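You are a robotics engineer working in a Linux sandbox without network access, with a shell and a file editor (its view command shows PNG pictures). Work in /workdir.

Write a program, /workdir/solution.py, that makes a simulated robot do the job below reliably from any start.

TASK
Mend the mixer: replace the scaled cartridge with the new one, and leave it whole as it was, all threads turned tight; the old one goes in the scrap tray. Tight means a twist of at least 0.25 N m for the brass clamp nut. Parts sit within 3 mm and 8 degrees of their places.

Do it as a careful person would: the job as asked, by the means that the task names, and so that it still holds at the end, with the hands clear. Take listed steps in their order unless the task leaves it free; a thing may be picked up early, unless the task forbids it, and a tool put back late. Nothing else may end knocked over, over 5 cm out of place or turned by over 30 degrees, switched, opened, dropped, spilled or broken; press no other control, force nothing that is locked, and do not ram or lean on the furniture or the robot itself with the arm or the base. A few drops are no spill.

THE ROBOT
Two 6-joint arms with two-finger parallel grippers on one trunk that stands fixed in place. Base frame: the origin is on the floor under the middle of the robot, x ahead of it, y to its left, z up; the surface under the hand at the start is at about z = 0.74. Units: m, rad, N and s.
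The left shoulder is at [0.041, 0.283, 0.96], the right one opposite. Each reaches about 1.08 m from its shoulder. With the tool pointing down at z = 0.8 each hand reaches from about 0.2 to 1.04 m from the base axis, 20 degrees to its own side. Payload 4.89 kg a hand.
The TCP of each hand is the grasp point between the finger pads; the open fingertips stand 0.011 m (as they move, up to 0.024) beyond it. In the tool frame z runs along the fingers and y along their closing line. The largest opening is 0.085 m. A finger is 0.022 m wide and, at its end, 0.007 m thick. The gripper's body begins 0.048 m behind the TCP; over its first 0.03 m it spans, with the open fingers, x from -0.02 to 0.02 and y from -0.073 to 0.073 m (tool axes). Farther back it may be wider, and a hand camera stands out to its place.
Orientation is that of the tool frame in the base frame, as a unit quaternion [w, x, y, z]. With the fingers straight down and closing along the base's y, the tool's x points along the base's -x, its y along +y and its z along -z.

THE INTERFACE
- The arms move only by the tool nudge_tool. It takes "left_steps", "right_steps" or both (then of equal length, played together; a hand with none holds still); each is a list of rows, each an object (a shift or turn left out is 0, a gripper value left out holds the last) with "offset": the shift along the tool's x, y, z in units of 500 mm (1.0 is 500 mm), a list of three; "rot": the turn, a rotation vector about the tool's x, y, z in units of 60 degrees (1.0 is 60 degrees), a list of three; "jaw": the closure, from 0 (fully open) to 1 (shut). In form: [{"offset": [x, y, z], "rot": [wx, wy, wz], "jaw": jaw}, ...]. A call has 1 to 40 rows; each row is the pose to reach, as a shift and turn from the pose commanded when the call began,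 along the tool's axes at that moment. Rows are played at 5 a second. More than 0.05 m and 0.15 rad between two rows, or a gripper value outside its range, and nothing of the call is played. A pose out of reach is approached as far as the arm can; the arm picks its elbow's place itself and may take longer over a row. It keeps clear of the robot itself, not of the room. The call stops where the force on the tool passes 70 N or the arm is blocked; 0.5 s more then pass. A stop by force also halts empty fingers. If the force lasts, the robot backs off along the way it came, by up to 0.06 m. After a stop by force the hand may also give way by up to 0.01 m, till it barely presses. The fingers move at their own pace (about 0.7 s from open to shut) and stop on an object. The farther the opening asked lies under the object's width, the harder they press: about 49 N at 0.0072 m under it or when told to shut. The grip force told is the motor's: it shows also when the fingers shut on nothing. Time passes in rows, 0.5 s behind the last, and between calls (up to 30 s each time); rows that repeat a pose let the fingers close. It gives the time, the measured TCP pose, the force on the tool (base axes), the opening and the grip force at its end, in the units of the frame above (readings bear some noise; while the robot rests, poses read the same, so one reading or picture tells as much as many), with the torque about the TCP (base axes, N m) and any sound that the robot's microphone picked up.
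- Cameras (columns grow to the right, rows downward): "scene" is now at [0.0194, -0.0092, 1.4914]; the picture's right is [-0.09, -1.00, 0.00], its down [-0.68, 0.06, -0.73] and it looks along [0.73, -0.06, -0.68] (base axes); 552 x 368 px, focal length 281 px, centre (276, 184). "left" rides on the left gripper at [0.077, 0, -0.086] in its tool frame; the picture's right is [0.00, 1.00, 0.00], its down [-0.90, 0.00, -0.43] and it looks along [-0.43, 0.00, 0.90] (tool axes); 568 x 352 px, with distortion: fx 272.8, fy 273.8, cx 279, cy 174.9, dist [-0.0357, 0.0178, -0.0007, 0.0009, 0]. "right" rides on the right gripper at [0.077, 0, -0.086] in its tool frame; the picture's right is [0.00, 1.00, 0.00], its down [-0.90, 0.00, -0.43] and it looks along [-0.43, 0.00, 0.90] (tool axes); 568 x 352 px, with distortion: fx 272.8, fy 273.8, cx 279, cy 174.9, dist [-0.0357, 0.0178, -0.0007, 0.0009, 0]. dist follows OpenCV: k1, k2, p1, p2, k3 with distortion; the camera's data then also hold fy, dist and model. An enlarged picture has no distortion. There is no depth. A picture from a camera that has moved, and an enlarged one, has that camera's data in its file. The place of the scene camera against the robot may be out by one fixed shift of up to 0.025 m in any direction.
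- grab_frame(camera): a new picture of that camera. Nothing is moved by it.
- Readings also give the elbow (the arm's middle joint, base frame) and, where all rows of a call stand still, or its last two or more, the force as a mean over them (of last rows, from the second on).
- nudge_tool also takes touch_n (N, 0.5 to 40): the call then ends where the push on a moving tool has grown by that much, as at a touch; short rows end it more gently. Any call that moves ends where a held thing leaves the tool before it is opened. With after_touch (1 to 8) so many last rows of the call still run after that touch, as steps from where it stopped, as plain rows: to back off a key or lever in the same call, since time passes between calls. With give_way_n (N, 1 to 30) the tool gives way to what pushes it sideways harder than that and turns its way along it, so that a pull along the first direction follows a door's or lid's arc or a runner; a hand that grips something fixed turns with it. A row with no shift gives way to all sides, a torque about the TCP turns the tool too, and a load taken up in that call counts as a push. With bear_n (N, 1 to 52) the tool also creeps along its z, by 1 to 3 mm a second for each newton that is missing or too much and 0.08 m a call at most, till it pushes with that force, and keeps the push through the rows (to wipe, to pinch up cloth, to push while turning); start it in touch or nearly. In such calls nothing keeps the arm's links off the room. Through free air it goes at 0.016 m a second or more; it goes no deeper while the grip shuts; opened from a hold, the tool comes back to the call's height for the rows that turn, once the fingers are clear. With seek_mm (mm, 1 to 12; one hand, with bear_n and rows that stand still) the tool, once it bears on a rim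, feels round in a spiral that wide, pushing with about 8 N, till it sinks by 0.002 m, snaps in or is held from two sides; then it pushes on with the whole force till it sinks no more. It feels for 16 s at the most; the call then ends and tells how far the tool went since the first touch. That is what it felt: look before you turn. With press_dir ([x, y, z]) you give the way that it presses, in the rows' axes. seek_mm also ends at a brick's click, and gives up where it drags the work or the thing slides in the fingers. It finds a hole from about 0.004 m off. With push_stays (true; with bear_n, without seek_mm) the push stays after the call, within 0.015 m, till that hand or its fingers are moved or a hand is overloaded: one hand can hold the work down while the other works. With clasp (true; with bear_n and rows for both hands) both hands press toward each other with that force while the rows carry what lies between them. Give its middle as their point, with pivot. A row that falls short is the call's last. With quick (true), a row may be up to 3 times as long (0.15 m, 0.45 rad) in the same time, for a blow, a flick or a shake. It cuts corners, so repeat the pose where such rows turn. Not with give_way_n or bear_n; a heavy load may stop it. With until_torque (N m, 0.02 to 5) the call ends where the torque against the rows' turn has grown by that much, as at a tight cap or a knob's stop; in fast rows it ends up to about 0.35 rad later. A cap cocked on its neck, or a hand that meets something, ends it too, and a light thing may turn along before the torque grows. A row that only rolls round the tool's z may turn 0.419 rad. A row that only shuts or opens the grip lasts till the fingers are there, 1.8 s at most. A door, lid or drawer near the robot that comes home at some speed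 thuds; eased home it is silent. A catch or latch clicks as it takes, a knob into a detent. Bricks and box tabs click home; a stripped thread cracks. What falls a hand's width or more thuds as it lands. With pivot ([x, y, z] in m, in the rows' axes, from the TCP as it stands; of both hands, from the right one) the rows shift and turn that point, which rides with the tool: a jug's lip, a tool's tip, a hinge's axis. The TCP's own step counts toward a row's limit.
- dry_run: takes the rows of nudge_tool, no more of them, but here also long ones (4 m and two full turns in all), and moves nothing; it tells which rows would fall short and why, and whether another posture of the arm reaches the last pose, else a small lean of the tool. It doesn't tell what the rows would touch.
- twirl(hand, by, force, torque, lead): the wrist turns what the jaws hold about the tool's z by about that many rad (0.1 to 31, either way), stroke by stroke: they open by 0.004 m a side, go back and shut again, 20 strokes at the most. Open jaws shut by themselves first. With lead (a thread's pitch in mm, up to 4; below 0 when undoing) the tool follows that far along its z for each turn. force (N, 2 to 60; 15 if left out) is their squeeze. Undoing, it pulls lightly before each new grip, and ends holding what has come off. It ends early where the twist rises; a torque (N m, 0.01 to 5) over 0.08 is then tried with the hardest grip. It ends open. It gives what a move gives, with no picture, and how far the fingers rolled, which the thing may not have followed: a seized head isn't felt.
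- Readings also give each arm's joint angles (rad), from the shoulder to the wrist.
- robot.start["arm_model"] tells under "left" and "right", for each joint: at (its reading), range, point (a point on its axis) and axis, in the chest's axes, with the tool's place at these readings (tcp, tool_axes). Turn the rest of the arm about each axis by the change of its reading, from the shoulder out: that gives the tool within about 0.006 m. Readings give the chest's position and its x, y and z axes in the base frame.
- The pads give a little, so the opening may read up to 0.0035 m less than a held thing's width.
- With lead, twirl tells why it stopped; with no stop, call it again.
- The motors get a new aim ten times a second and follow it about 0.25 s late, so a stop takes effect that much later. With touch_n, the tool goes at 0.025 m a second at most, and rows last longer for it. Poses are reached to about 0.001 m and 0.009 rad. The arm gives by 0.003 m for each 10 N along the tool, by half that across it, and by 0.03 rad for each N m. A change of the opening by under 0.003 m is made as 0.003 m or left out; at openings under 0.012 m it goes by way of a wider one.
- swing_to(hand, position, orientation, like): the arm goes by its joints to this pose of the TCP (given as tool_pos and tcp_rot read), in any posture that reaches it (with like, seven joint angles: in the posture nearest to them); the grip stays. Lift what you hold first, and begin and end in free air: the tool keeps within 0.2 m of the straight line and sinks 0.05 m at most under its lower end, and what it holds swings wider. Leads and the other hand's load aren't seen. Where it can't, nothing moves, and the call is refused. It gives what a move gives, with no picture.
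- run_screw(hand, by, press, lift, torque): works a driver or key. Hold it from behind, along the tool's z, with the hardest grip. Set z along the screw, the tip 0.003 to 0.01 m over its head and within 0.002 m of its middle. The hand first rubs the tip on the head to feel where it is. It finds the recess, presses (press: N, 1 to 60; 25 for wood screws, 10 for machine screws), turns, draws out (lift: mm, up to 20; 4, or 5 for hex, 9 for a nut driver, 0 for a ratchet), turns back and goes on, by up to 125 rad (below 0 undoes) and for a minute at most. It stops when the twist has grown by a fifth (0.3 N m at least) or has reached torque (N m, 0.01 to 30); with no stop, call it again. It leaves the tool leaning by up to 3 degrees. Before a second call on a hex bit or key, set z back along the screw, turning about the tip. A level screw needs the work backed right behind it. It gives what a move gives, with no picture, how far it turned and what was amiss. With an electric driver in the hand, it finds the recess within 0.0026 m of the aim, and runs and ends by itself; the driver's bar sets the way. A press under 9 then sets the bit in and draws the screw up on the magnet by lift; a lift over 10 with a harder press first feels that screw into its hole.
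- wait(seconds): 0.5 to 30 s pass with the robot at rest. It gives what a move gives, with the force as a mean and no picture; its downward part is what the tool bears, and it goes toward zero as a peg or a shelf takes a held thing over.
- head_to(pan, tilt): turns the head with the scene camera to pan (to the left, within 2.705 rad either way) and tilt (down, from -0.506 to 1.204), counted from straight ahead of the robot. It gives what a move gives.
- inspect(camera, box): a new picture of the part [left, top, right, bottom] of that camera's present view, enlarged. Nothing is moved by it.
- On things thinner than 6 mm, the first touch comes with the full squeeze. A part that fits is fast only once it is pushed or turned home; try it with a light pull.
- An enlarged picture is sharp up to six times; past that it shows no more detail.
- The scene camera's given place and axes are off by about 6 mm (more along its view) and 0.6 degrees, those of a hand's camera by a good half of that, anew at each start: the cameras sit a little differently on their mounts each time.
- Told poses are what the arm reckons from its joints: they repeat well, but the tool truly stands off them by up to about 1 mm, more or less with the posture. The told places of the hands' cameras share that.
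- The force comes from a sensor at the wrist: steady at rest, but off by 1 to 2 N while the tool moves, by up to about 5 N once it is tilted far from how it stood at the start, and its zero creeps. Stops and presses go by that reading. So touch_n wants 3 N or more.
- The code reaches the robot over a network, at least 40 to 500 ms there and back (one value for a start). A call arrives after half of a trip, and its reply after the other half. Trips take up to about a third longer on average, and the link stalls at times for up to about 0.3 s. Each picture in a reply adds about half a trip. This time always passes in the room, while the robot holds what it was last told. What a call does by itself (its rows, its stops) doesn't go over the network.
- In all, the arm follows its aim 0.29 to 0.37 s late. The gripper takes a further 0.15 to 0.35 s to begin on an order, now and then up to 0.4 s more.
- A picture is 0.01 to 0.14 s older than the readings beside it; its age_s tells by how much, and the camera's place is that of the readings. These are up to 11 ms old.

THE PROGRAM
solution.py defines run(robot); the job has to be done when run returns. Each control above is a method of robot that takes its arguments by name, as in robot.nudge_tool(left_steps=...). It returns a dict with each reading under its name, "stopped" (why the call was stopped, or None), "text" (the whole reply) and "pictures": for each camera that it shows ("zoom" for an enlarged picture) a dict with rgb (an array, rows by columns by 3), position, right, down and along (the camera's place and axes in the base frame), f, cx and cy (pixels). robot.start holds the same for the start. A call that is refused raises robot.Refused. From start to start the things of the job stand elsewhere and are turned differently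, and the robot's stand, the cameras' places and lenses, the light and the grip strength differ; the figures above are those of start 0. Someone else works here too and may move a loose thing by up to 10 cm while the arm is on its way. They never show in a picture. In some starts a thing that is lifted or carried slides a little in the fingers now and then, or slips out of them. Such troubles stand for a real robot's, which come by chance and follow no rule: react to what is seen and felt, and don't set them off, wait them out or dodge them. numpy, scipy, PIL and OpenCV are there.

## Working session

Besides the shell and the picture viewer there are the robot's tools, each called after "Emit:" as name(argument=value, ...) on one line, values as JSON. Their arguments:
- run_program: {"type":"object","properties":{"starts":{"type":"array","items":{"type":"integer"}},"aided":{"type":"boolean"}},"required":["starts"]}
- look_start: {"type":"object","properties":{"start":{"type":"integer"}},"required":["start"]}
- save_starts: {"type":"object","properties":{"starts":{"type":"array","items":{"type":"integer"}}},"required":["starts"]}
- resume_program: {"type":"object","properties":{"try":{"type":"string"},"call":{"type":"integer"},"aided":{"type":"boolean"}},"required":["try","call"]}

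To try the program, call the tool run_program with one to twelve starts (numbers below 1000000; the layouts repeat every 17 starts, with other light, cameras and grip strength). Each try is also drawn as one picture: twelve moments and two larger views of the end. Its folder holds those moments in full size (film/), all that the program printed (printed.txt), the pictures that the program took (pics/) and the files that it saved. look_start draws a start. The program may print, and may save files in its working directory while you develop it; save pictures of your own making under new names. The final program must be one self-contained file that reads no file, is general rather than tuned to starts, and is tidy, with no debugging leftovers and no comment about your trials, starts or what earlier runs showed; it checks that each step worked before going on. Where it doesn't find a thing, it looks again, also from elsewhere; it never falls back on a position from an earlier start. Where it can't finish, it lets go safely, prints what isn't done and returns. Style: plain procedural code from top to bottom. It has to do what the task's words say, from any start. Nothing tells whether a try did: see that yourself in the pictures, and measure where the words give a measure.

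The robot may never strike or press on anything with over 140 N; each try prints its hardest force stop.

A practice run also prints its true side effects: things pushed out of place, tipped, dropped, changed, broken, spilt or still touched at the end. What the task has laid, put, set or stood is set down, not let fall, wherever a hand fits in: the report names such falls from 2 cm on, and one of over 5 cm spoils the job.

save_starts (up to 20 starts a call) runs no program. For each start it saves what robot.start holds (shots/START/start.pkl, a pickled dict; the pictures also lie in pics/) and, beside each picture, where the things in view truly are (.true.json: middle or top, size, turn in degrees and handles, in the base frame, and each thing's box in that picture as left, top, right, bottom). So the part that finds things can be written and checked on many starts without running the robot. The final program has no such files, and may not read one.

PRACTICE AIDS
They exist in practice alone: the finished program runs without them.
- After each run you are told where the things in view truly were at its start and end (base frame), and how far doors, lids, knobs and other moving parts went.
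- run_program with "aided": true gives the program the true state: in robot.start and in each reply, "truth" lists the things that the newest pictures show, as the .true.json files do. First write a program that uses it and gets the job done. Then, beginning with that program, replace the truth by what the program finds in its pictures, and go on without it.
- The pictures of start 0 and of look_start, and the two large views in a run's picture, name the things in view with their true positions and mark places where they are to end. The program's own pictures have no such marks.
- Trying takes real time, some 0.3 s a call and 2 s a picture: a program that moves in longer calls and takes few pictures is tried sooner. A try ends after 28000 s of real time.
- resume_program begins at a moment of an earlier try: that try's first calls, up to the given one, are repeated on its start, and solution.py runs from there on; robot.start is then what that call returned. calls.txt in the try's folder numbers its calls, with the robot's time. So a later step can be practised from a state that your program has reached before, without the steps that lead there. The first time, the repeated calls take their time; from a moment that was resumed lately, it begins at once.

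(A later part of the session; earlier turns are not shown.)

```bash
cd /workdir; cat dev/p2_vis.py dev/p3_plan.py
```

```text
# ---------------------------------------------------------------- pictures

def project(view, points):
    local = (np.asarray(points) - view["pose"][:3, 3]) @ view["pose"][:3, :3]
    return view["centre"] + view["f"] * local[..., :2] / np.maximum(local[..., 2:], 0.005)


def unproject(view, pixels, z):
    """Where the rays through these pixels meet the level z."""
    flat = (np.asarray(pixels, float) - view["centre"]) / view["f"]
    rays = np.concatenate([flat, np.ones_like(flat[..., :1])], -1) @ view["pose"][:3, :3].T
    return view["pose"][:3, 3] + rays * (z - view["pose"][2, 3]) / np.minimum(rays[..., 2:], -0.02)


def sample(image, pixels):
    """Bilinear samples of an image; zero outside it."""
    grid = np.asarray(pixels, np.float32).reshape(len(pixels), -1, 2)
    return cv2.remap(image, grid, None, cv2.INTER_LINEAR).reshape(np.shape(pixels)[:-1] + image.shape[2:])


def camera_of(picture, correction):
    pose = np.eye(4)
    pose[:3, :3] = Rotation.from_matrix(np.c_[picture["right"], picture["down"], picture["along"]]).as_matrix()
    pose[:3, 3] = picture["position"]
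    return dict(pose=pose @ twisted(np.eye(4), np.zeros(3), correction), f=picture["f"],
                centre=np.array([picture["cx"], picture["cy"]]))


def make_view(picture, grey, correction, tool, gap):
    """A picture with its camera, colours against the table's grey, edges, and what the fingers leave free."""
    view = camera_of(picture, correction)
    colour = np.log(cv2.GaussianBlur(picture["rgb"] * np.float32(1) / np.float32(grey), (0, 0), 1.0) + 0.1)
    view["red"], view["blue"] = colour[..., 0] - colour[..., 1], colour[..., 2] - colour[..., 0]
    view["light"] = colour.mean(2)
    gx, gy = cv2.Sobel(colour, -1, 1, 0, scale=0.125), cv2.Sobel(colour, -1, 0, 1, scale=0.125)
    power = (gx ** 2 + gy ** 2).sum(2)
    view["edges"] = np.dstack([(gx ** 2 - gy ** 2).sum(2), (2 * gx * gy).sum(2)])
    view["floor"] = 10 * np.percentile(power, 30) + 1e-4
    view["ridges"] = view["edges"] / (power + view["floor"])[..., None]
    view["free"] = np.ones(power.shape, np.float32)
    for side in (-1, 1):
        for half, outer, near, far in ((0.012, 0.009, -0.03, 0.023), (0.02, 0.04, -0.085, -0.017)):
            box = [[x, side * (gap / 2 + y), z] for x in (-half, half) for y in (-0.0005, outer) for z in (near, far)]
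            cv2.fillConvexPoly(view["free"], cv2.convexHull(project(view, carry_over(tool, box)).astype(np.int32)), 0)
    return view


def image_outline(view, name, pose):
    """The part's outline in the picture: its points, pixels, normals, and the share not hidden or cut off."""
    points, tangents = outline(name, pose, view["pose"][:3, 3])
    cell = 0.002 * view["f"] / np.linalg.norm(pose[:3, 3] - view["pose"][:3, 3])
    spaced = np.unique(np.round(project(view, points) / cell) @ [1, 4096], return_index=True)[1]
    points, tangents = points[spaced], tangents[spaced]
    pixels = project(view, points)
    along = project(view, points + tangents * 1e-4) - pixels
    normals = along[:, ::-1] * [1, -1] / (np.linalg.norm(along, axis=1, keepdims=True) + 1e-9)
    free = sample(view["free"], pixels) > 0.99
    return points[free], pixels[free], normals[free], free.mean()


def agreement(edges, pixels, normals):
    """How strongly edges run across the normals at these pixels (points by places by 2)."""
    doubled = np.c_[normals[:, 0] ** 2 - normals[:, 1] ** 2, 2 * normals[:, 0] * normals[:, 1]]
    return np.einsum("ijk,ik->ij", sample(edges, pixels), doubled)


def slide(views, name, pose, reach):
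    """Slide the outline over the pictures; gives the best score and the pose shifted level to that place."""
    centre, first = middle(name, pose), views[0]
    span = reach * first["f"] / np.linalg.norm(centre - first["pose"][:3, 3])
    steps = np.linspace(-span, span, 2 * int(min(span / 2, 14)) + 3)
    places = unproject(first, project(first, centre) + np.dstack(np.meshgrid(steps, steps)).reshape(-1, 2), centre[2])
    scores = np.zeros(len(places))
    for view in views:
        _, pixels, normals, share = image_outline(view, name, pose)
        if share > 0.3:
            shifts = project(view, places) - project(view, centre)
            scores += agreement(view["ridges"], pixels[::2, None] + shifts, normals[::2]).mean(0) / len(views)
    return scores.max(), shifted(pose, (places[scores.argmax()] - centre) * scores.any())


def nearest_edges(view, pixels, normals, reach):
    """For each outline pixel: how far along its normal an edge lies, and how far that edge can be trusted."""
    steps = np.arange(-reach - 1, reach + 1.1, 0.5)
    power = agreement(view["edges"], pixels[:, None] + normals[:, None] * steps[:, None], normals)
    strength = np.sqrt(np.maximum(power, 0) / view["floor"])
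    peaks = (strength[:, 2:-2] >= np.maximum(strength[:, :-4], strength[:, 4:])) * strength[:, 2:-2]
    best = (np.sqrt(peaks) * np.exp(-0.7 * (steps[2:-2] / reach) ** 2)).argmax(1)
    rows = np.arange(len(best))
    before, top, after = (strength[rows, best + k] for k in (0, 2, 4))
    miss = steps[best + 2] + np.clip((after - before) / (4 * top - 2 * before - 2 * after + 1e-6), -1, 1)
    return miss, peaks[rows, best] ** 2 / (peaks[rows, best] ** 2 + 2)


def refine(views, name, pose, freedom, axes):
    """Draw the outline onto the nearest edges; freedom is how far it may shift and turn along the axes."""
    start, pivot, twist = pose, middle(name, pose), np.zeros(6)
    basis = np.kron(np.eye(2), axes) * freedom
    for reach in (8, 6, 5, 4, 3, 3, 2, 2):
        terms, score = [], 0.0
        for view in views:
            points, pixels, normals, share = image_outline(view, name, pose)
            if share > 0.3:
                miss, trust = nearest_edges(view, pixels, normals, reach)
                motions = [basis[:3, k] + np.cross(basis[3:, k], points - pivot) for k in range(6)]
                slopes = [((project(view, points + m * 1e-3) - pixels) * normals).sum(1) * 1e3 for m in motions]
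                terms.append([miss, trust, *slopes])
                score += np.mean(trust * np.exp(-0.5 * (miss / 1.2) ** 2)) * min(share / 0.6, 1) / len(views)
        if not terms:
            break
        miss, trust, *slopes = np.hstack(terms)
        slopes, step = np.transpose(slopes), np.zeros(6)
        for scale in (reach, reach / 2, reach / 3):
            weight = 0.3 * trust / (1 + ((miss - slopes @ step) / scale) ** 2) ** 2
            step = np.linalg.solve(slopes.T * weight @ slopes + np.eye(6), slopes.T @ (weight * miss) - twist)
        twist += step
        pose = twisted(start, pivot, basis @ twist)
    return score, pose


def fit(views, name, guesses, reach, freedom, axes=np.eye(3), tries=3):
    """The best score and pose of a part in one or more views, starting from several guesses."""
    ranked = sorted((slide(views, name, guess, reach) for guess in guesses), key=lambda found: -found[0])
    return max((refine(views, name, pose, freedom, axes) for _, pose in ranked[:tries]), key=lambda found: found[0])


def blobs(mask, least):
    """The patches of a mask that have at least this many pixels, each as an array of its pixels."""
    count, labels, stats, _ = cv2.connectedComponentsWithStats(mask.astype(np.uint8))
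    return [np.argwhere(labels == k)[:, ::-1] for k in range(1, count) if stats[k, 4] >= least]


def find_dots(view, z):
    """Pixels of each red and blue pair that has the size of the lever's two dots, if it lies at height z."""
    spots = []
    for channel in (view["red"], view["blue"]):
        spots.append([])
        for blob in blobs(channel > 0.3, 5):
            strength = channel[blob[:, 1], blob[:, 0]]
            weight = np.clip(strength / strength.max() * 4 - 1.5, 0, 1)
            place = weight @ blob / weight.sum()
            corner, *sides = unproject(view, place + [[0, 0], [1, 0], [0, 1]], z)
            area = weight.sum() * np.linalg.norm(np.cross(*(sides - corner)))
            if 8e-6 < area < 6e-5:
                spots[-1].append((place, corner))
    return [np.array([red, blue]) for red, p in spots[0] for blue, q in spots[1] if 0.0085 < apart(p, q) < 0.016]


# ---------------------------------------------------------------- reach and room

def hand_frame(position, yaw, tilt=0.0):
    """Fingers down and the camera behind them as seen along yaw; tilt swings the fingertips forward."""
    return frame(position, yaw, np.pi - tilt)


def tilt_of(tool):
    return np.arctan2(tool[:3, 2] @ direction(yaw_of(tool)), -tool[2, 2])


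def backed(tool, distance):
    return shifted(tool, -distance * tool[:3, 2])


def heading(hand, tool):
    """The direction of the arm's plane; the wrist rolls almost half a turn either way from it."""
    x, y, _ = backed(tool, 0.242)[:3, 3] - SHOULDER[hand]
    return np.arctan2(y, x) + np.sign(SHOULDER[hand][1]) * np.arcsin(min(0.1333 / np.hypot(x, y), 1))


def wrist_points(hand, tool):
    """The crossings of the three wrist joints, from the tool toward the forearm."""
    across = direction(heading(hand, tool) + np.pi / 2)
    link = np.cross(tool[:3, 2], across)
    outer = backed(tool, 0.242)[:3, 3]
    inner = outer - 0.0997 * link / np.linalg.norm(link)
    return np.array([outer, inner, inner + np.sign(SHOULDER[hand][1]) * 0.1333 * across])


def reaches(hand, tool, spare=0.0005):
    """Whether a pose is within the arm's length and the wrist's range, and clear of the other arm at rest."""
    outer, inner, forearm = wrist_points(hand, tool)
    rolled = np.arccos(np.clip(tool[:3, 0] @ (inner - outer) / 0.0997, -1, 1))
    across = max(abs(point[1] - SHOULDER[hand][1]) for point in (tool[:3, 3], outer, inner))
    return rolled < 3.0 and across < 0.62 and 0.25 < apart(forearm, SHOULDER[hand]) and \
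        np.linalg.norm(forearm - SHOULDER[hand]) < 0.8169 - spare


def is_dead_end(hand, tool):
    """Whether the hand has failed to get to a pose like this one."""
    return any(hand == tried and np.linalg.norm(pose[:3, 3] - tool[:3, 3]) < 0.07 and np.trace(pose[:3, :3].T @ tool[:3, :3]) > 2.8
               for tried, pose in world["dead_ends"])


def hand_spheres(gap):
    """The gripper and its camera as spheres (x, y, z, radius) in the tool frame."""
    tip = np.interp(gap, [0.03, 0.06, OPEN], [0.023, 0.02, 0.012]) - 0.004
    spheres = [(0, 0, -0.07, 0.024), (0, 0, -0.115, 0.042), (0, 0, -0.17, 0.045)]
    for side in (-1, 1):
        spheres += [(x, side * (gap / 2 + 0.004), z, 0.004) for x in (-0.007, 0, 0.007) for z in (tip, 0.004, -0.01)]
        spheres += [(0, side * (gap / 2 + 0.012), -0.03, 0.013), (0, side * (gap / 4 + 0.033), -0.06, 0.02),
                    (0.077, side * 0.015, -0.1, 0.022)]
    return np.array(spheres)


def part_blocks(name, pose):
    """A part as blocks: (pose of the middle, half sizes, whether it is round)."""
    model = MODELS[name]
    blocks = [(pose @ frame(UP * model["height"] / 2), [WIDTH[name] / 2, 0, model["height"] / 2], True)]
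    for x0, x1, half, z0, z1, rise in model["bars"]:
        slope = np.arctan2(rise, x1 - x0)
        blocks.append((pose @ frame([(x0 + x1) / 2, 0, (z0 + z1 + rise) / 2], 0, slope),
                       [(x1 - x0) / 2, half, (z1 - z0) / 2], False))
    return blocks


def other_parts(name):
    return [block for other, pose in world["places"].items() if other != name for block in part_blocks(other, pose)]


def distances(points, blocks):
    """Distance of each point from the nearest block."""
    nearest = np.full(len(points), 1.0)
    for pose, half, is_round in blocks:
        local = abs((points - pose[:3, 3]) @ pose[:3, :3])
        over = np.c_[np.hypot(local[:, 0], local[:, 1]) - half[0], local[:, 2] - half[2]] if is_round else local - half
        nearest = np.minimum(nearest, np.linalg.norm(np.maximum(over, 0), axis=1) + np.minimum(over.max(1), 0))
    return nearest


def clearance(hand, tools, gap, load=None):
    """How far the hand stays from the things on the table, and above the table, along these poses."""
    spheres = hand_spheres(gap)
    if load is not None:
        name, grasp = load
        spheres = np.r_[spheres, np.pad(carry_over(grasp, MODELS[name]["points"][::4]), [(0, 0), (0, 1)])]
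    points = np.vstack([np.r_[carry_over(tool, spheres[:, :3]), wrist_points(hand, tool)] for tool in tools])
    radii = np.tile(np.r_[spheres[:, 3], 0.065, 0.065, 0.065], len(tools))
    return (distances(points, [*world["fixtures"].values(), *other_parts(None)]) - radii).min(), (points[:, 2] - radii).min() - TABLE


def line(hand, start, goal, step):
    """Tool poses along a straight line; the wrist goes round the way that its range allows."""
    yaws = [heading(hand, tool) + wrap(yaw_of(tool) - heading(hand, tool)) for tool in (start, goal)]
    first, last = np.r_[start[:3, 3], yaws[0], tilt_of(start)], np.r_[goal[:3, 3], yaws[1], tilt_of(goal)]
    change = last - first
    count = int(max(np.linalg.norm(change[:3]) / step, (np.linalg.norm(change[3:]) + 0.02) / 0.12)) + 1
    return [hand_frame(p[:3], p[3], p[4]) for p in np.linspace(first, last, count + 1)[1:]]


def route(hand, start, goal, gap, load):
    """Way points up, across and down that keep clear of everything; none if there is no such way."""
    ends = clearance(hand, [start, goal], gap, load)[0]
    above = 0.075 if apart(start[:3, 3], goal[:3, 3]) > 0.03 else 0.01
    for margin in (0.02, 0.005):
        for level in np.arange(TABLE + 0.04, TABLE + 0.42, 0.01):
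            a, b = (shifted(tool, UP * max(level - tool[2, 3], 0)) for tool in (start, goal))
            across = [a] + line(hand, a, b, 0.015)
            aside, height = clearance(hand, across, gap, load)
            if aside < margin or height < above:
                continue
            upright = line(hand, start, a, 0.015) + line(hand, b, goal, 0.015)
            if all(reaches(hand, tool) for tool in across[1:] + upright[-1:]) and \
                    clearance(hand, upright, gap, load)[0] > min(ends, 0.005) - 0.002:
                return [a, b, goal]
    return []
```

```bash
cd /workdir; cat dev/p4_motion.py dev/p5_find.py
```

```text
# ---------------------------------------------------------------- moving

def tool_pose(hand):
    w, x, y, z = world["reading"][hand + "_tcp_rot"]
    pose = frame(world["reading"][hand + "_tool_pos"])
    pose[:3, :3] = Rotation.from_quat([x, y, z, w]).as_matrix()
    return pose


def opening(hand):
    return world["reading"][hand + "_grip_width"]


def lifting_force(hand):
    """The upward force on the tool, against its reading in free air."""
    return world["reading"][hand + "_contact_force"][2] - world["rest_force"]


def play(hand, steps, gap=None, **options):
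    """Play poses given in the tool's present frame; tells whether a touch or a torque ended them."""
    rows = [{"offset": (step[:3, 3] / 0.5).tolist(),
             "rot": (Rotation.from_matrix(step[:3, :3]).as_rotvec() * 3 / np.pi).tolist()} for step in steps]
    if gap is not None:
        for row in rows:
            row["jaw"] = float(np.clip(1 - gap / OPEN, 0, 1))
    try:
        reply = world["reading"] = world["robot"].nudge_tool(**{hand + "_steps": rows}, **options)
    except world["robot"].Refused as refusal:
        raise Setback(f"a move was refused: {refusal}")
    for text in reply["text"].splitlines():
        if text.startswith("heard"):
            world["sounds"] += re.findall("snap|pop", text)
    stopped = reply["stopped"] or ""
    if world["load"] and ("left the tool" in stopped or opening(hand) < EMPTY):
        raise Setback(note_slip(hand))
    if stopped and not options and "left the tool" not in stopped:
        raise Setback(stopped)
    return bool(stopped)


def is_at_mixer(hand):
    offset = tool_pose(hand)[:3, 3] - on_mixer(HOVER)[:3, 3]
    return np.hypot(*offset[:2]) < 0.06 and offset[2] < -0.002


def note_slip(hand):
    """Feel whether a part that slipped hangs by an end; if not, it is lost, and so is all that it may have hit."""
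    name, grasp = world["load"]
    world["load"], world["ready"] = None, False
    play(hand, [np.eye(4)], 0.0)
    if opening(hand) > EMPTY and not is_at_mixer(hand):
        world["load"] = name, grasp
        return f"the {name} shifted in the fingers"
    for other in loose_parts():
        forget(other)
    world["places"][name] = tool_pose(hand) @ grasp
    forget(name)
    if opening(hand) > EMPTY:
        play(hand, [np.eye(4)], opening(hand) + 0.02)
    return f"the {name} slipped out of the fingers"


def move(hand, goal, step=0.03, gap=None, **options):
    """Go straight to a pose; tells whether a touch ended the move."""
    while True:
        start = tool_pose(hand)
        poses = line(hand, start, goal, step)
        turning = abs(wrap(yaw_of(poses[0]) - yaw_of(start))) * len(poses) > 2.2
        batch = poses[:min(len(poses) // 2 + 1, 20) if turning else 40]
        touched = play(hand, [np.linalg.inv(start) @ pose for pose in batch], gap, **options)
        if touched or len(batch) == len(poses):
            return touched


def settle(hand, goal):
    """Take out what is left of the error after a long move."""
    for _ in range(2):
        error = np.linalg.inv(tool_pose(hand)) @ goal
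        if np.linalg.norm(error[:3, 3]) > 0.0005 or Rotation.from_matrix(error[:3, :3]).magnitude() > 0.008:
            play(hand, [twisted(np.eye(4), np.zeros(3), 0.6 * np.r_[
                error[:3, 3], Rotation.from_matrix(error[:3, :3]).as_rotvec()])] * 2)


def travel(hand, goal, gap=None):
    """Go to a pose in free air by a way that is clear."""
    if world["busy"] != hand:
        rest(world["busy"])
        world["busy"] = hand
    for point in route(hand, tool_pose(hand), goal, max(opening(hand), gap or 0), world["load"]):
        if not np.allclose(point, tool_pose(hand), atol=0.002):
            move(hand, point, 0.022 if world["load"] else 0.04, gap)
    if np.linalg.norm(tool_pose(hand)[:3, 3] - goal[:3, 3]) > 0.006:
        world["dead_ends"].append((hand, goal))
        raise Setback(f"the {hand} hand found no way to its place")


def rest(hand):
    travel(hand, hand_frame([0.5, SHOULDER[hand][1], TABLE + 0.3], 0), OPEN)


def nudge(hand, rise):
    """A small step up or down from the commanded pose, with time for the force to settle."""
    play(hand, [frame(tool_pose(hand)[2, :3] * rise)] * 3)


def close_on(hand, name, pose, any_width=False):
    """Grip a part that has this pose, and check its width."""
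    before = opening(hand)
    play(hand, [np.eye(4)], 0.0)
    if opening(hand) < EMPTY or abs(opening(hand) - WIDTH[name]) > 0.0045 and not any_width:
        play(hand, [np.eye(4)], before)
        forget(name)
        raise Setback(f"the fingers missed the {name}")
    grasp = np.linalg.inv(tool_pose(hand)) @ pose
    world["load"] = name, grasp if any_width else shifted(grasp, [0, -middle(name, grasp)[1], 0])
    world["grip_tilt"] = tilt_of(tool_pose(hand))
    del world["places"][name]


def let_go(hand, wider=0.02):
    name, grasp = world["load"]
    world["load"], world["places"][name] = None, tool_pose(hand) @ grasp
    play(hand, [np.eye(4)], max(WIDTH[name], opening(hand)) + wider)


def held_pose(hand):
    return tool_pose(hand) @ world["load"][1]


def tool_for(pose, grasp, extra_tilt=0.0):
    """The tool pose that puts a held part at this pose."""
    tool = pose @ np.linalg.inv(grasp)
    tool = hand_frame(tool[:3, 3], yaw_of(tool), tilt_of(tool) + extra_tilt)
    return shifted(tool, pose[:3, 3] - (tool @ grasp)[:3, 3])


def feel_down(hand, depth):
    """Lower the hand until it touches; tells whether it did."""
    world["rest_force"] = world["reading"][hand + "_contact_force"][2]
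    return move(hand, shifted(tool_pose(hand), -UP * depth), 0.0025, touch_n=4)


def push_down(hand, limit):
    """Push in small steps until a snap is heard or the force is reached, then ease off."""
    heard = len(world["sounds"])
    for _ in range(16):
        if lifting_force(hand) > limit or "snap" in world["sounds"][heard:]:
            break
        nudge(hand, -0.003)
    for _ in range(4):
        if lifting_force(hand) > 4:
            nudge(hand, min(lifting_force(hand) * 0.0004, 0.008))


def roll(hand, angle, rate=0.4, **options):
    """Turn the wrist, clockwise from above; a held nut is followed along its thread."""
    lead = PITCH / (2 * np.pi) if world["load"] else 0
    for _ in range(2):
        turns = np.linspace(0, angle / 2, int(abs(angle) / 2 / rate) + 2)[1:]
        if play(hand, [frame(UP * lead * turn, turn) for turn in turns], **options):
            return True
    return False


def hover(hand, yaw=None):
    """The upright hand over the mixer, as high as is needed and the arm reaches."""
    for extra in (0.008, 0.004, 0.002, 0):
        tool = hand_frame(on_mixer(HOVER + extra)[:3, 3], yaw_of(world["mixer"]) if yaw is None else yaw)
        if reaches(hand, tool, 0.001):
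            break
    return tool


# ---------------------------------------------------------------- finding things

def look(hand, point=None, half=0.05):
    """A picture from a hand's camera: the whole view, or enlarged around a point."""
    camera = world["cameras"][hand]
    tool = tool_pose(hand)
    size = camera["size"]
    box = np.r_[0, 0, size]
    if point is not None:
        lens = dict(camera["lens"], pose=tool @ camera["mount"])
        depth = (point - lens["pose"][:3, 3]) @ lens["pose"][:3, 2]
        extent = size * np.clip(half * lens["f"] / max(depth, 0.02) / size[1], 1 / 12, 1 / 2)
        centre = np.clip(project(lens, point), extent, size - extent)
        box = np.r_[centre - extent, centre + extent]
    picture = world["robot"].inspect(camera=hand, box=np.round(box).astype(int).tolist())["pictures"]["zoom"]
    return dict(make_view(picture, camera["grey"], camera["correction"], tool, opening(hand)), picture=picture)


def aim(hand, point, distance, tilt, yaw=None):
    """A tool pose from which the camera sees the point, this far away, clear of the fingers."""
    if yaw is None:
        yaw = heading(hand, hand_frame(point, 0))
    tool = hand_frame(np.zeros(3), yaw, tilt)
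    return shifted(tool, point - carry_over(tool @ world["cameras"][hand]["mount"], np.array([0, -0.08, 1]) * distance))


def on_mixer(height, turn=0.0):
    return world["mixer"] @ frame(UP * height, turn)


def note_mixer(lever):
    """Take the mixer's place from that of its lever."""
    mixer = world["mixer"] = frame(lever[:3, 3] - UP * SEAT[LEVER], yaw_of(lever))
    world["fixtures"].update(plinth=(mixer @ frame(UP * 0.01), [0.05, 0.075, 0.01], False),
                             tabs=(mixer, [0.012, 0.098, 0.006], False),
                             body=(mixer @ frame(UP * 0.04), [0.03, 0, 0.04], True),
                             collar=(mixer @ frame(UP * 0.08), [0.0215, 0, 0.014], True),
                             spout=(mixer @ frame([-0.062, 0, 0.055]), [0.065, 0.016, 0.02], False))
    for name in (LEVER, DOME, NUT, OLD):
        world["places"][name] = on_mixer(SEAT[name])


def lever_from_dots(view, dots, z):
    red, blue = unproject(view, dots, z)
    return frame((red + blue) / 2 - UP * DOTS[0, 2], np.arctan2(blue[0] - red[0], red[1] - blue[1]))


def find_mixer(hand):
    """Search the table tile by tile for the lever, by its two dots and its outline."""
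    z = TABLE + SEAT[LEVER] + DOTS[0, 2]
    for x, y in ((0.58, -0.1), (0.5, -0.3), (0.45, 0.05), (0.7, -0.2)):
        travel(hand, hand_frame([x, y, TABLE + 0.36], 0, 0.15), OPEN)
        wide = look(hand)
        size = world["cameras"][hand]["size"]
        for tile in sorted(itertools.product((0.5, 0.28, 0.72), (0.42, 0.17, 0.67)), key=lambda t: abs(t[0] - 0.5)):
            view = look(hand, unproject(wide, size * tile, z), 0.065)
            for dots in find_dots(view, z):
                lever = lever_from_dots(view, dots, z)
                if fit([view], LEVER, [lever], 0.003, np.array([0.003, 0.003, 0.005, 0.02, 0.02, 0.1]))[0] > SEEN:
                    return note_mixer(lever)
    raise GiveUp("the mixer isn't to be seen")


def find_leaflet(view):
    """Note the standing leaflet behind the mixer as an obstacle, from the straight front edge of its white face."""
    white = (view["light"] > 0.2) & (abs(view["red"]) < 0.15) & (view["free"] > 0)
    white = cv2.morphologyEx(white.astype(np.uint8), cv2.MORPH_OPEN, np.ones((3, 3)))
    x, y, _ = carry_over(np.linalg.inv(world["mixer"]), unproject(view, np.argwhere(white)[:, ::-1], TABLE)).T
    lanes = np.arange(-0.45, 0.45, 0.01)
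    front = np.array([np.min(x[(abs(y - lane) < 0.005) & (x > 0.04)], initial=9) for lane in lanes])
    slope, offset = max(itertools.product(np.arange(-0.4, 0.4, 0.01), np.arange(0.04, 0.3, 0.004)),
                        key=lambda edge: np.exp(-((front - edge[0] * lanes - edge[1]) / 0.005) ** 2).sum())
    along = lanes[abs(front - slope * lanes - offset) < 0.007]
    if len(along) >= 12:
        centre = (along.min() + along.max()) / 2
        foot = world["mixer"] @ frame([offset + slope * centre, centre, 0], -np.arctan(slope), 0.38)
        world["fixtures"]["leaflet"] = foot @ frame([0.05, 0, 0.15]), [0.053, max(np.ptp(along) / 2, 0.23), 0.15], False


def find_tray(view):
    """Note the red tray's place, if it is seen whole."""
    for blob in blobs((view["red"] > 0.6) & (view["blue"] < -0.4), 300):
        rim = unproject(view, blob, TABLE + 0.018)[:, :2]
        centre, sides, angle = cv2.minAreaRect(rim.astype(np.float32))
        if np.allclose(sorted(sides), [0.1, 0.132], atol=0.02):
            tray = world["tray"] = frame([*centre, TABLE + 0.004], np.radians(angle))
            for k in range(4):
                wall = tray @ frame(np.zeros(3), k * np.pi / 2) @ frame([sides[k % 2] / 2 - 0.004, 0, 0.007])
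                world["fixtures"][f"tray wall {k}"] = wall, [0.004, sides[1 - k % 2] / 2, 0.011], False
            return True
    return False


def calibrate(hand):
    """Find the lever's exact place and the camera's error on its mount from several views of the dots."""
    sights = []
    for tilt, back, roll in ((0.4, 0.12, 0), (0.5, 0.07, 0), (0, 0.028, -1.5), (0, 0.028, 1.5), (0, 0.028, None),
                             (0, -0.002, None)):
        top = on_mixer(SEAT[LEVER] + DOTS[0, 2])
        yaw = yaw_of(top) if roll is None else heading(hand, hand_frame(top[:3, 3], 0)) + roll
        travel(hand, backed(hand_frame(top[:3, 3], yaw, tilt), back))
        view = look(hand, top[:3, 3], 0.03 + back / 10)
        for dots in find_dots(view, top[2, 3])[:1]:
            sights.append((view["picture"], dots, 0.0005 if tilt else 0.00015))
        if len(sights) < 2:
            if not sights:
                raise Setback("the lever's dots aren't where they were seen")
            note_mixer(lever_from_dots(view, sights[0][1], top[2, 3]))
            continue

        def misfit(guess):
            terms = [guess[:3] / 0.004, guess[3:6] / 0.007, [(guess[8] - TABLE - SEAT[LEVER]) / 0.0015]]
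            points = carry_over(frame(guess[6:9], guess[9]), DOTS)
            for picture, dots, tolerance in sights:
                lens = camera_of(picture, guess[:6])
                error = (project(lens, points) - dots) / lens["f"] * np.linalg.norm(lens["pose"][:3, 3] - points[0])
                terms += [error.mean(0) / tolerance, (error[0] - error[1]) / 0.00002]
            return np.concatenate(terms)

        lever = on_mixer(SEAT[LEVER])
        solution = least_squares(misfit, np.r_[np.zeros(6), lever[:3, 3], yaw_of(lever)], x_scale=0.001)
        world["cameras"][hand]["correction"] = solution.x[:6]
        note_mixer(frame(solution.x[6:9], solution.x[9]))
    if len(sights) < 5 or solution.cost > 150:
        raise Setback("the views of the lever don't agree")


def has_its_colour(view, name, pose):
    """Only the new cartridge is blue, and only the nut is brass."""
    model = MODELS[name]
    rim = model["points"][np.hypot(*model["points"][:, :2].T) > model["radius"] - 1e-4]
    body = np.zeros(view["free"].shape, np.uint8)
    hull = cv2.convexHull(project(view, carry_over(pose, rim[np.hypot(*rim[:, :2].T) < model["radius"] + 1e-4])).astype(np.int32))
    tint = view["blue"][(cv2.fillConvexPoly(body, hull, 1) > 0) & (view["free"] > 0)]
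    return len(tint) > 0 and (np.mean(tint > 0.4) > 0.25) == (name == NEW) and (np.mean(tint < -0.8) > 0.3) == (name == NUT)


def resting_poses(name, place):
    """The ways in which a part can rest at a place: upright, upside down and on its side, in all directions."""
    yaws = np.arange(48) * np.pi / 24
    if name == LEVER:
        ways = [(yaw, pitch, spin) for yaw in yaws
                for pitch, spin in ((0, 0), (3.05, 0), (2.75, 0), (np.pi / 2, 1.75), (np.pi / 2, -1.75))]
    elif name in (DOME, NUT):
        ways = [(0, 0, 0), (0, np.pi, 0)] + [(yaw, lean, 0) for yaw in yaws[::2] for lean in (0.4, np.pi / 2, 2.75)]
    else:
        ways = [(yaw, 0, 0) for yaw in yaws[:12:2]] + [(yaw, lean, 0.7) for yaw in yaws[::2] for lean in (1.25, np.pi / 2)]
    poses = []
    for way in ways:
        pose = frame(np.zeros(3), *way)
        lowest = carry_over(pose, MODELS[name]["points"])[:, 2].min()
        poses.append(shifted(pose, place - np.r_[middle(name, pose)[:2], lowest]))
    return poses


def perched_poses(name):
    """The ways in which a part can hang on the mixer's top."""
    yaws = np.arange(24) * np.pi / 12
    ways = [(yaw, lean, -yaw) for yaw in yaws[::3] for lean in (0.2, 0.45, 0.75)] + [(0, 0, 0)]
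    if name == LEVER:
        ways += [(yaw, lean, 0) for yaw in yaws for lean in (0, -0.3)]
    return [on_mixer(height) @ frame(np.zeros(3), *way) for way in ways
            for height in np.arange(SEAT[name], SEAT[name] + 0.05, 0.012)]


def key_in_sight(view, pose):
    """Whether the new cartridge's white key stands out from its blue body where this pose has it."""
    tint = sample(view["blue"], project(view, carry_over(pose, [[-0.019, y, 0.0148] for y in (-0.002, 0, 0.002)])))
    return np.median(tint) < 0.25


def likely_places(view, name):
    """Where a part may lie in a wide view: at patches of its colour, or at all-round edges that nothing known explains."""
    known = [block for key, block in world["fixtures"].items() if name not in (NEW, NUT) or key == "leaflet"]
    for pose, half, is_round in known + other_parts(name) * (name not in (NEW, NUT)):
        ring = [direction(angle) * half[0] for angle in np.arange(12) * np.pi / 6] if is_round else \
            [[x, y, 0] for x in (-half[0], half[0]) for y in (-half[1], half[1])]
        corners = carry_over(pose, np.r_[ring + UP * half[2], ring - UP * half[2]])
        cv2.fillConvexPoly(view["free"], cv2.convexHull(project(view, corners).astype(np.int32)), 0)
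    free = cv2.erode(view["free"], np.ones((7, 7)))
    if name in (NEW, NUT):
        tinted = view["blue"] > 0.4 if name == NEW else (view["blue"] < -0.8) & (view["red"] < 0.6)
        signs = 3 * cv2.GaussianBlur(free * tinted, (0, 0), 12)
    else:
        ridges = view["ridges"] * (free * (np.linalg.norm(view["ridges"], axis=2) > 0.5))[..., None]
        signs = cv2.GaussianBlur(np.linalg.norm(ridges, axis=2), (0, 0), 12) - \
            np.linalg.norm(cv2.GaussianBlur(ridges, (0, 0), 12), axis=2)
    peaks = np.argwhere((signs == cv2.dilate(signs, np.ones((31, 31)))) & (signs > 0.25))
    places = [unproject(view, peak[::-1], TABLE + 0.02) for peak in sorted(peaks, key=lambda peak: -signs[tuple(peak)])]
    return [place for place in places if apart(place, view["pose"][:3, 3]) < 0.5][:3]


def try_travel(hand, tool):
    """Go to a pose to look from, if it has room and the arm gets there."""
    if not reaches(hand, tool, 0.01) or clearance(hand, [tool], OPEN)[0] < 0.02:
        return False
    try:
        travel(hand, tool, OPEN)
    except Setback:
        return False
    return True


def overlook(point, distance, turns):
    """Bring a camera over a point, turned by the first of these angles that works; gives its hand, or None."""
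    for turn, hand, tilt in itertools.product(turns, ("right", "left"), (-0.1, 0.1, 0.3)):
        if try_travel(hand, aim(hand, point, distance, tilt, heading(hand, hand_frame(point, 0)) + turn)):
            return hand
    return None


def study(name, place, turn):
    """Fit a part near a place to pictures taken side by side; its score and pose."""
    hand = overlook(place, 0.24, (turn, turn + 1, turn - 1))
    first, views = hand and tool_pose(hand), []
    for aside in (0, 0.08, -0.08, 0.04, -0.04) if hand else ():
        if len(views) < 3 and try_travel(hand, shifted(first, first[:3, 1] * aside)):
            views.append(look(hand, place, 0.11))
    if len(views) < 2:
        return 0.0, None
    if place[2] > TABLE + 0.1:
        guesses = perched_poses(name)
    else:
        by_plinth = distances(place[None], [world["fixtures"]["plinth"]])[0] < 0.02
        guesses = [pose for z in (0, 0.02)[:1 + by_plinth] for pose in resting_poses(name, np.r_[place[:2], TABLE + z])]
    score, pose = fit(views, name, guesses, 0.025, np.array([0.01, 0.01, 0.006, 0.2, 0.2, 0.2]), tries=12)
    points = carry_over(pose, MODELS[name]["points"])
    sunk = points[:, 2].min() < TABLE - 0.012 or distances(points, world["fixtures"].values()).min() < -0.009
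    return score * (not sunk and has_its_colour(views[0], name, pose)), pose


def places_to_try(name, turn):
    """Places where a lost part may be: where it was, what shows round there, on the mixer, and what shows elsewhere."""
    last = np.r_[world["lost_at"][name][:2], TABLE + 0.02]
    from_mixer = apart(last, world["mixer"][:3, 3])
    if from_mixer > 0.1 and world["lost_at"][name][2] < TABLE + 0.045:
        yield last
    grid = [carry_over(world["mixer"], [x, y, 0]) for x in (-0.25, 0.05) for y in (-0.45, -0.15, 0.15, 0.45)]
    for point in [last] + sorted(grid, key=lambda point: apart(point, last)):
        hand = overlook(point, 0.34, [turn])
        yield from likely_places(look(hand), name) if hand else ()
        if point is last and from_mixer < 0.13:
            yield from carry_over(world["mixer"], [[0, 0, 0.125], [0, -0.055, 0.035], [0, 0.055, 0.035]])


def search(name):
    """Find a lost part: a clear find counts at once, a fair one after a whole round; each round looks from another side."""
    world["searches"][name] += 1
    for turn in np.roll([1.3, -1.3, 0], world["searches"][name]):
        if turn == 0 and name != NEW and apart(world["lost_at"][name], world["mixer"][:3, 3]) < 0.05:
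            if look_on_mixer(name) is not None:
                return
        tried, best, pose = [], SEEN, None
        for place in places_to_try(name, turn):
            if all(np.linalg.norm(place - other) > 0.02 for other in tried):
                tried.append(place)
                best, pose = max((best, pose), study(name, place, turn), key=lambda found: found[0])
                if best > CLEAR:
                    break
        if pose is not None:
            for other in loose_parts():
                if distances(middle(name, pose)[None], part_blocks(other, world["places"][other]))[0] < 0.008:
                    forget(other)
            world["places"][name] = pose
            return
    raise GiveUp(f"the {name} isn't to be found")


def is_on_mixer(name):
    """Whether a part is known to be upright on the mixer's axis."""
    offset = np.linalg.inv(on_mixer(SEAT[name])) @ world["places"][name]
    return np.hypot(*offset[:2, 3]) < 0.005 and offset[2, 3] > -0.01 and lean_of(offset) < 0.15


def loose_parts():
    return [name for name in world["places"] if not is_on_mixer(name)]


def forget(name):
    """Count a part as lost, so that it is searched for before anything else is done."""
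    world["lost_at"].pop(name, None)
    world["lost_at"][name] = middle(name, world["places"].pop(name))


def confirm(hand, name):
    """Look at a loose part again and note its place; if it isn't there, it counts as lost."""
    pose = world["places"][name]
    view = look(hand, middle(name, pose), 0.085 if name == LEVER else 0.055)
    guesses = [pose @ frame(np.zeros(3), spin) for spin in ((0, -0.4, 0.4, 0.8) if name in (NEW, OLD) else (0,))]
    if name == LEVER and lean_of(pose) < 0.8:
        z = pose[2, 3] + DOTS[0, 2]
        guesses = [lever_from_dots(view, dots, z) for dots in find_dots(view, z)] + guesses * bool(lean_of(pose) > 0.12)
    freedom = np.array([0.01, 0.01, 0.002, 0.04, 0.04, 0.3])
    score, pose = fit([view], name, guesses, 0.015, freedom, tries=4) if guesses else (0, pose)
    if score and lean_of(pose) < 0.12 and abs(pose[2, 3] - TABLE) < 0.006 and hand == "right":
        standing = frame([*pose[:2, 3], TABLE], yaw_of(pose))
        score, pose = fit([view], name, [standing], 0.004, freedom * [1, 1, 0.1, 0.01, 0.01, 1])
    if score > SEEN and has_its_colour(view, name, pose):
        world["places"][name] = pose
        return view
    forget(name)
    return None


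def match_dots(view, pose):
    """The lever's pose shifted and spun so that its dots lie where they are seen; None if they aren't seen."""
    for dots in find_dots(view, carry_over(pose, DOTS)[0, 2]):
        change = least_squares(lambda x: (project(view, carry_over(pose @ frame(x[:3], x[3]), DOTS)) - dots).ravel(),
                               np.zeros(4)).x
        if np.linalg.norm(change[:3]) < 0.02:
            return pose @ frame(change[:3], change[3])
    return None


def measure_grasp(hand):
    """See how the part really sits in the fingers; tells whether it was seen."""
    name, grasp = world["load"]
    tool = tool_pose(hand)
    view = look(hand, middle(name, tool @ grasp), 0.05)
    spins = (0, -0.15, 0.15, -0.3, 0.3) if len(MODELS[name]["bars"]) else (0,)
    guesses = [tool @ frame([0, 0, sunk], 0, tilt) @ grasp @ frame(np.zeros(3), spin)
               for sunk in np.arange(5) * 0.007 for tilt in (0, -0.15, 0.15, -0.3, 0.3) for spin in spins]
    score, pose = fit([view], name, guesses, 0.008, np.array([0.003, 0.001, 0.003, 0.01, 0.08, 0.1]), tool[:3, :3], 6)
    if name == LEVER and lean_of(pose) < 0.4:
        pose = match_dots(view, pose)
    if score < SEEN or pose is None:
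        return False
    world["load"] = name, np.linalg.inv(tool) @ pose
    return True


def look_on_mixer(name):
    """Look at the mixer from the front and note a part on it; gives its height above its seat, or None if it isn't there."""
    hand, seat = "right", on_mixer(SEAT[name])
    travel(hand, backed(hand_frame(carry_over(seat, UP * GRIP[name]), yaw_of(seat), 0.45), 0.065), OPEN)
    view = look(hand, middle(name, seat), 0.045)
    guesses = [shifted(seat, UP * rise) for rise in (0, 0.004, 0.008, 0.013, 0.02)]
    score, pose = fit([view], name, guesses, 0.001, np.array([0.0001, 0.0001, 0.005, 0.01, 0.01, 0.1]), tries=5)
    dotted = match_dots(view, pose) if name == LEVER else pose
    if score < 0.75 * SEEN or dotted is None or not has_its_colour(view, name, pose):
        return None
    pose = pose @ frame(np.zeros(3), yaw_of(dotted) - yaw_of(pose))
    world["places"][name] = pose
    return pose[2, 3] - seat[2, 3] + max(lean_of(pose) - 0.05, 0) * WIDTH[name]
```

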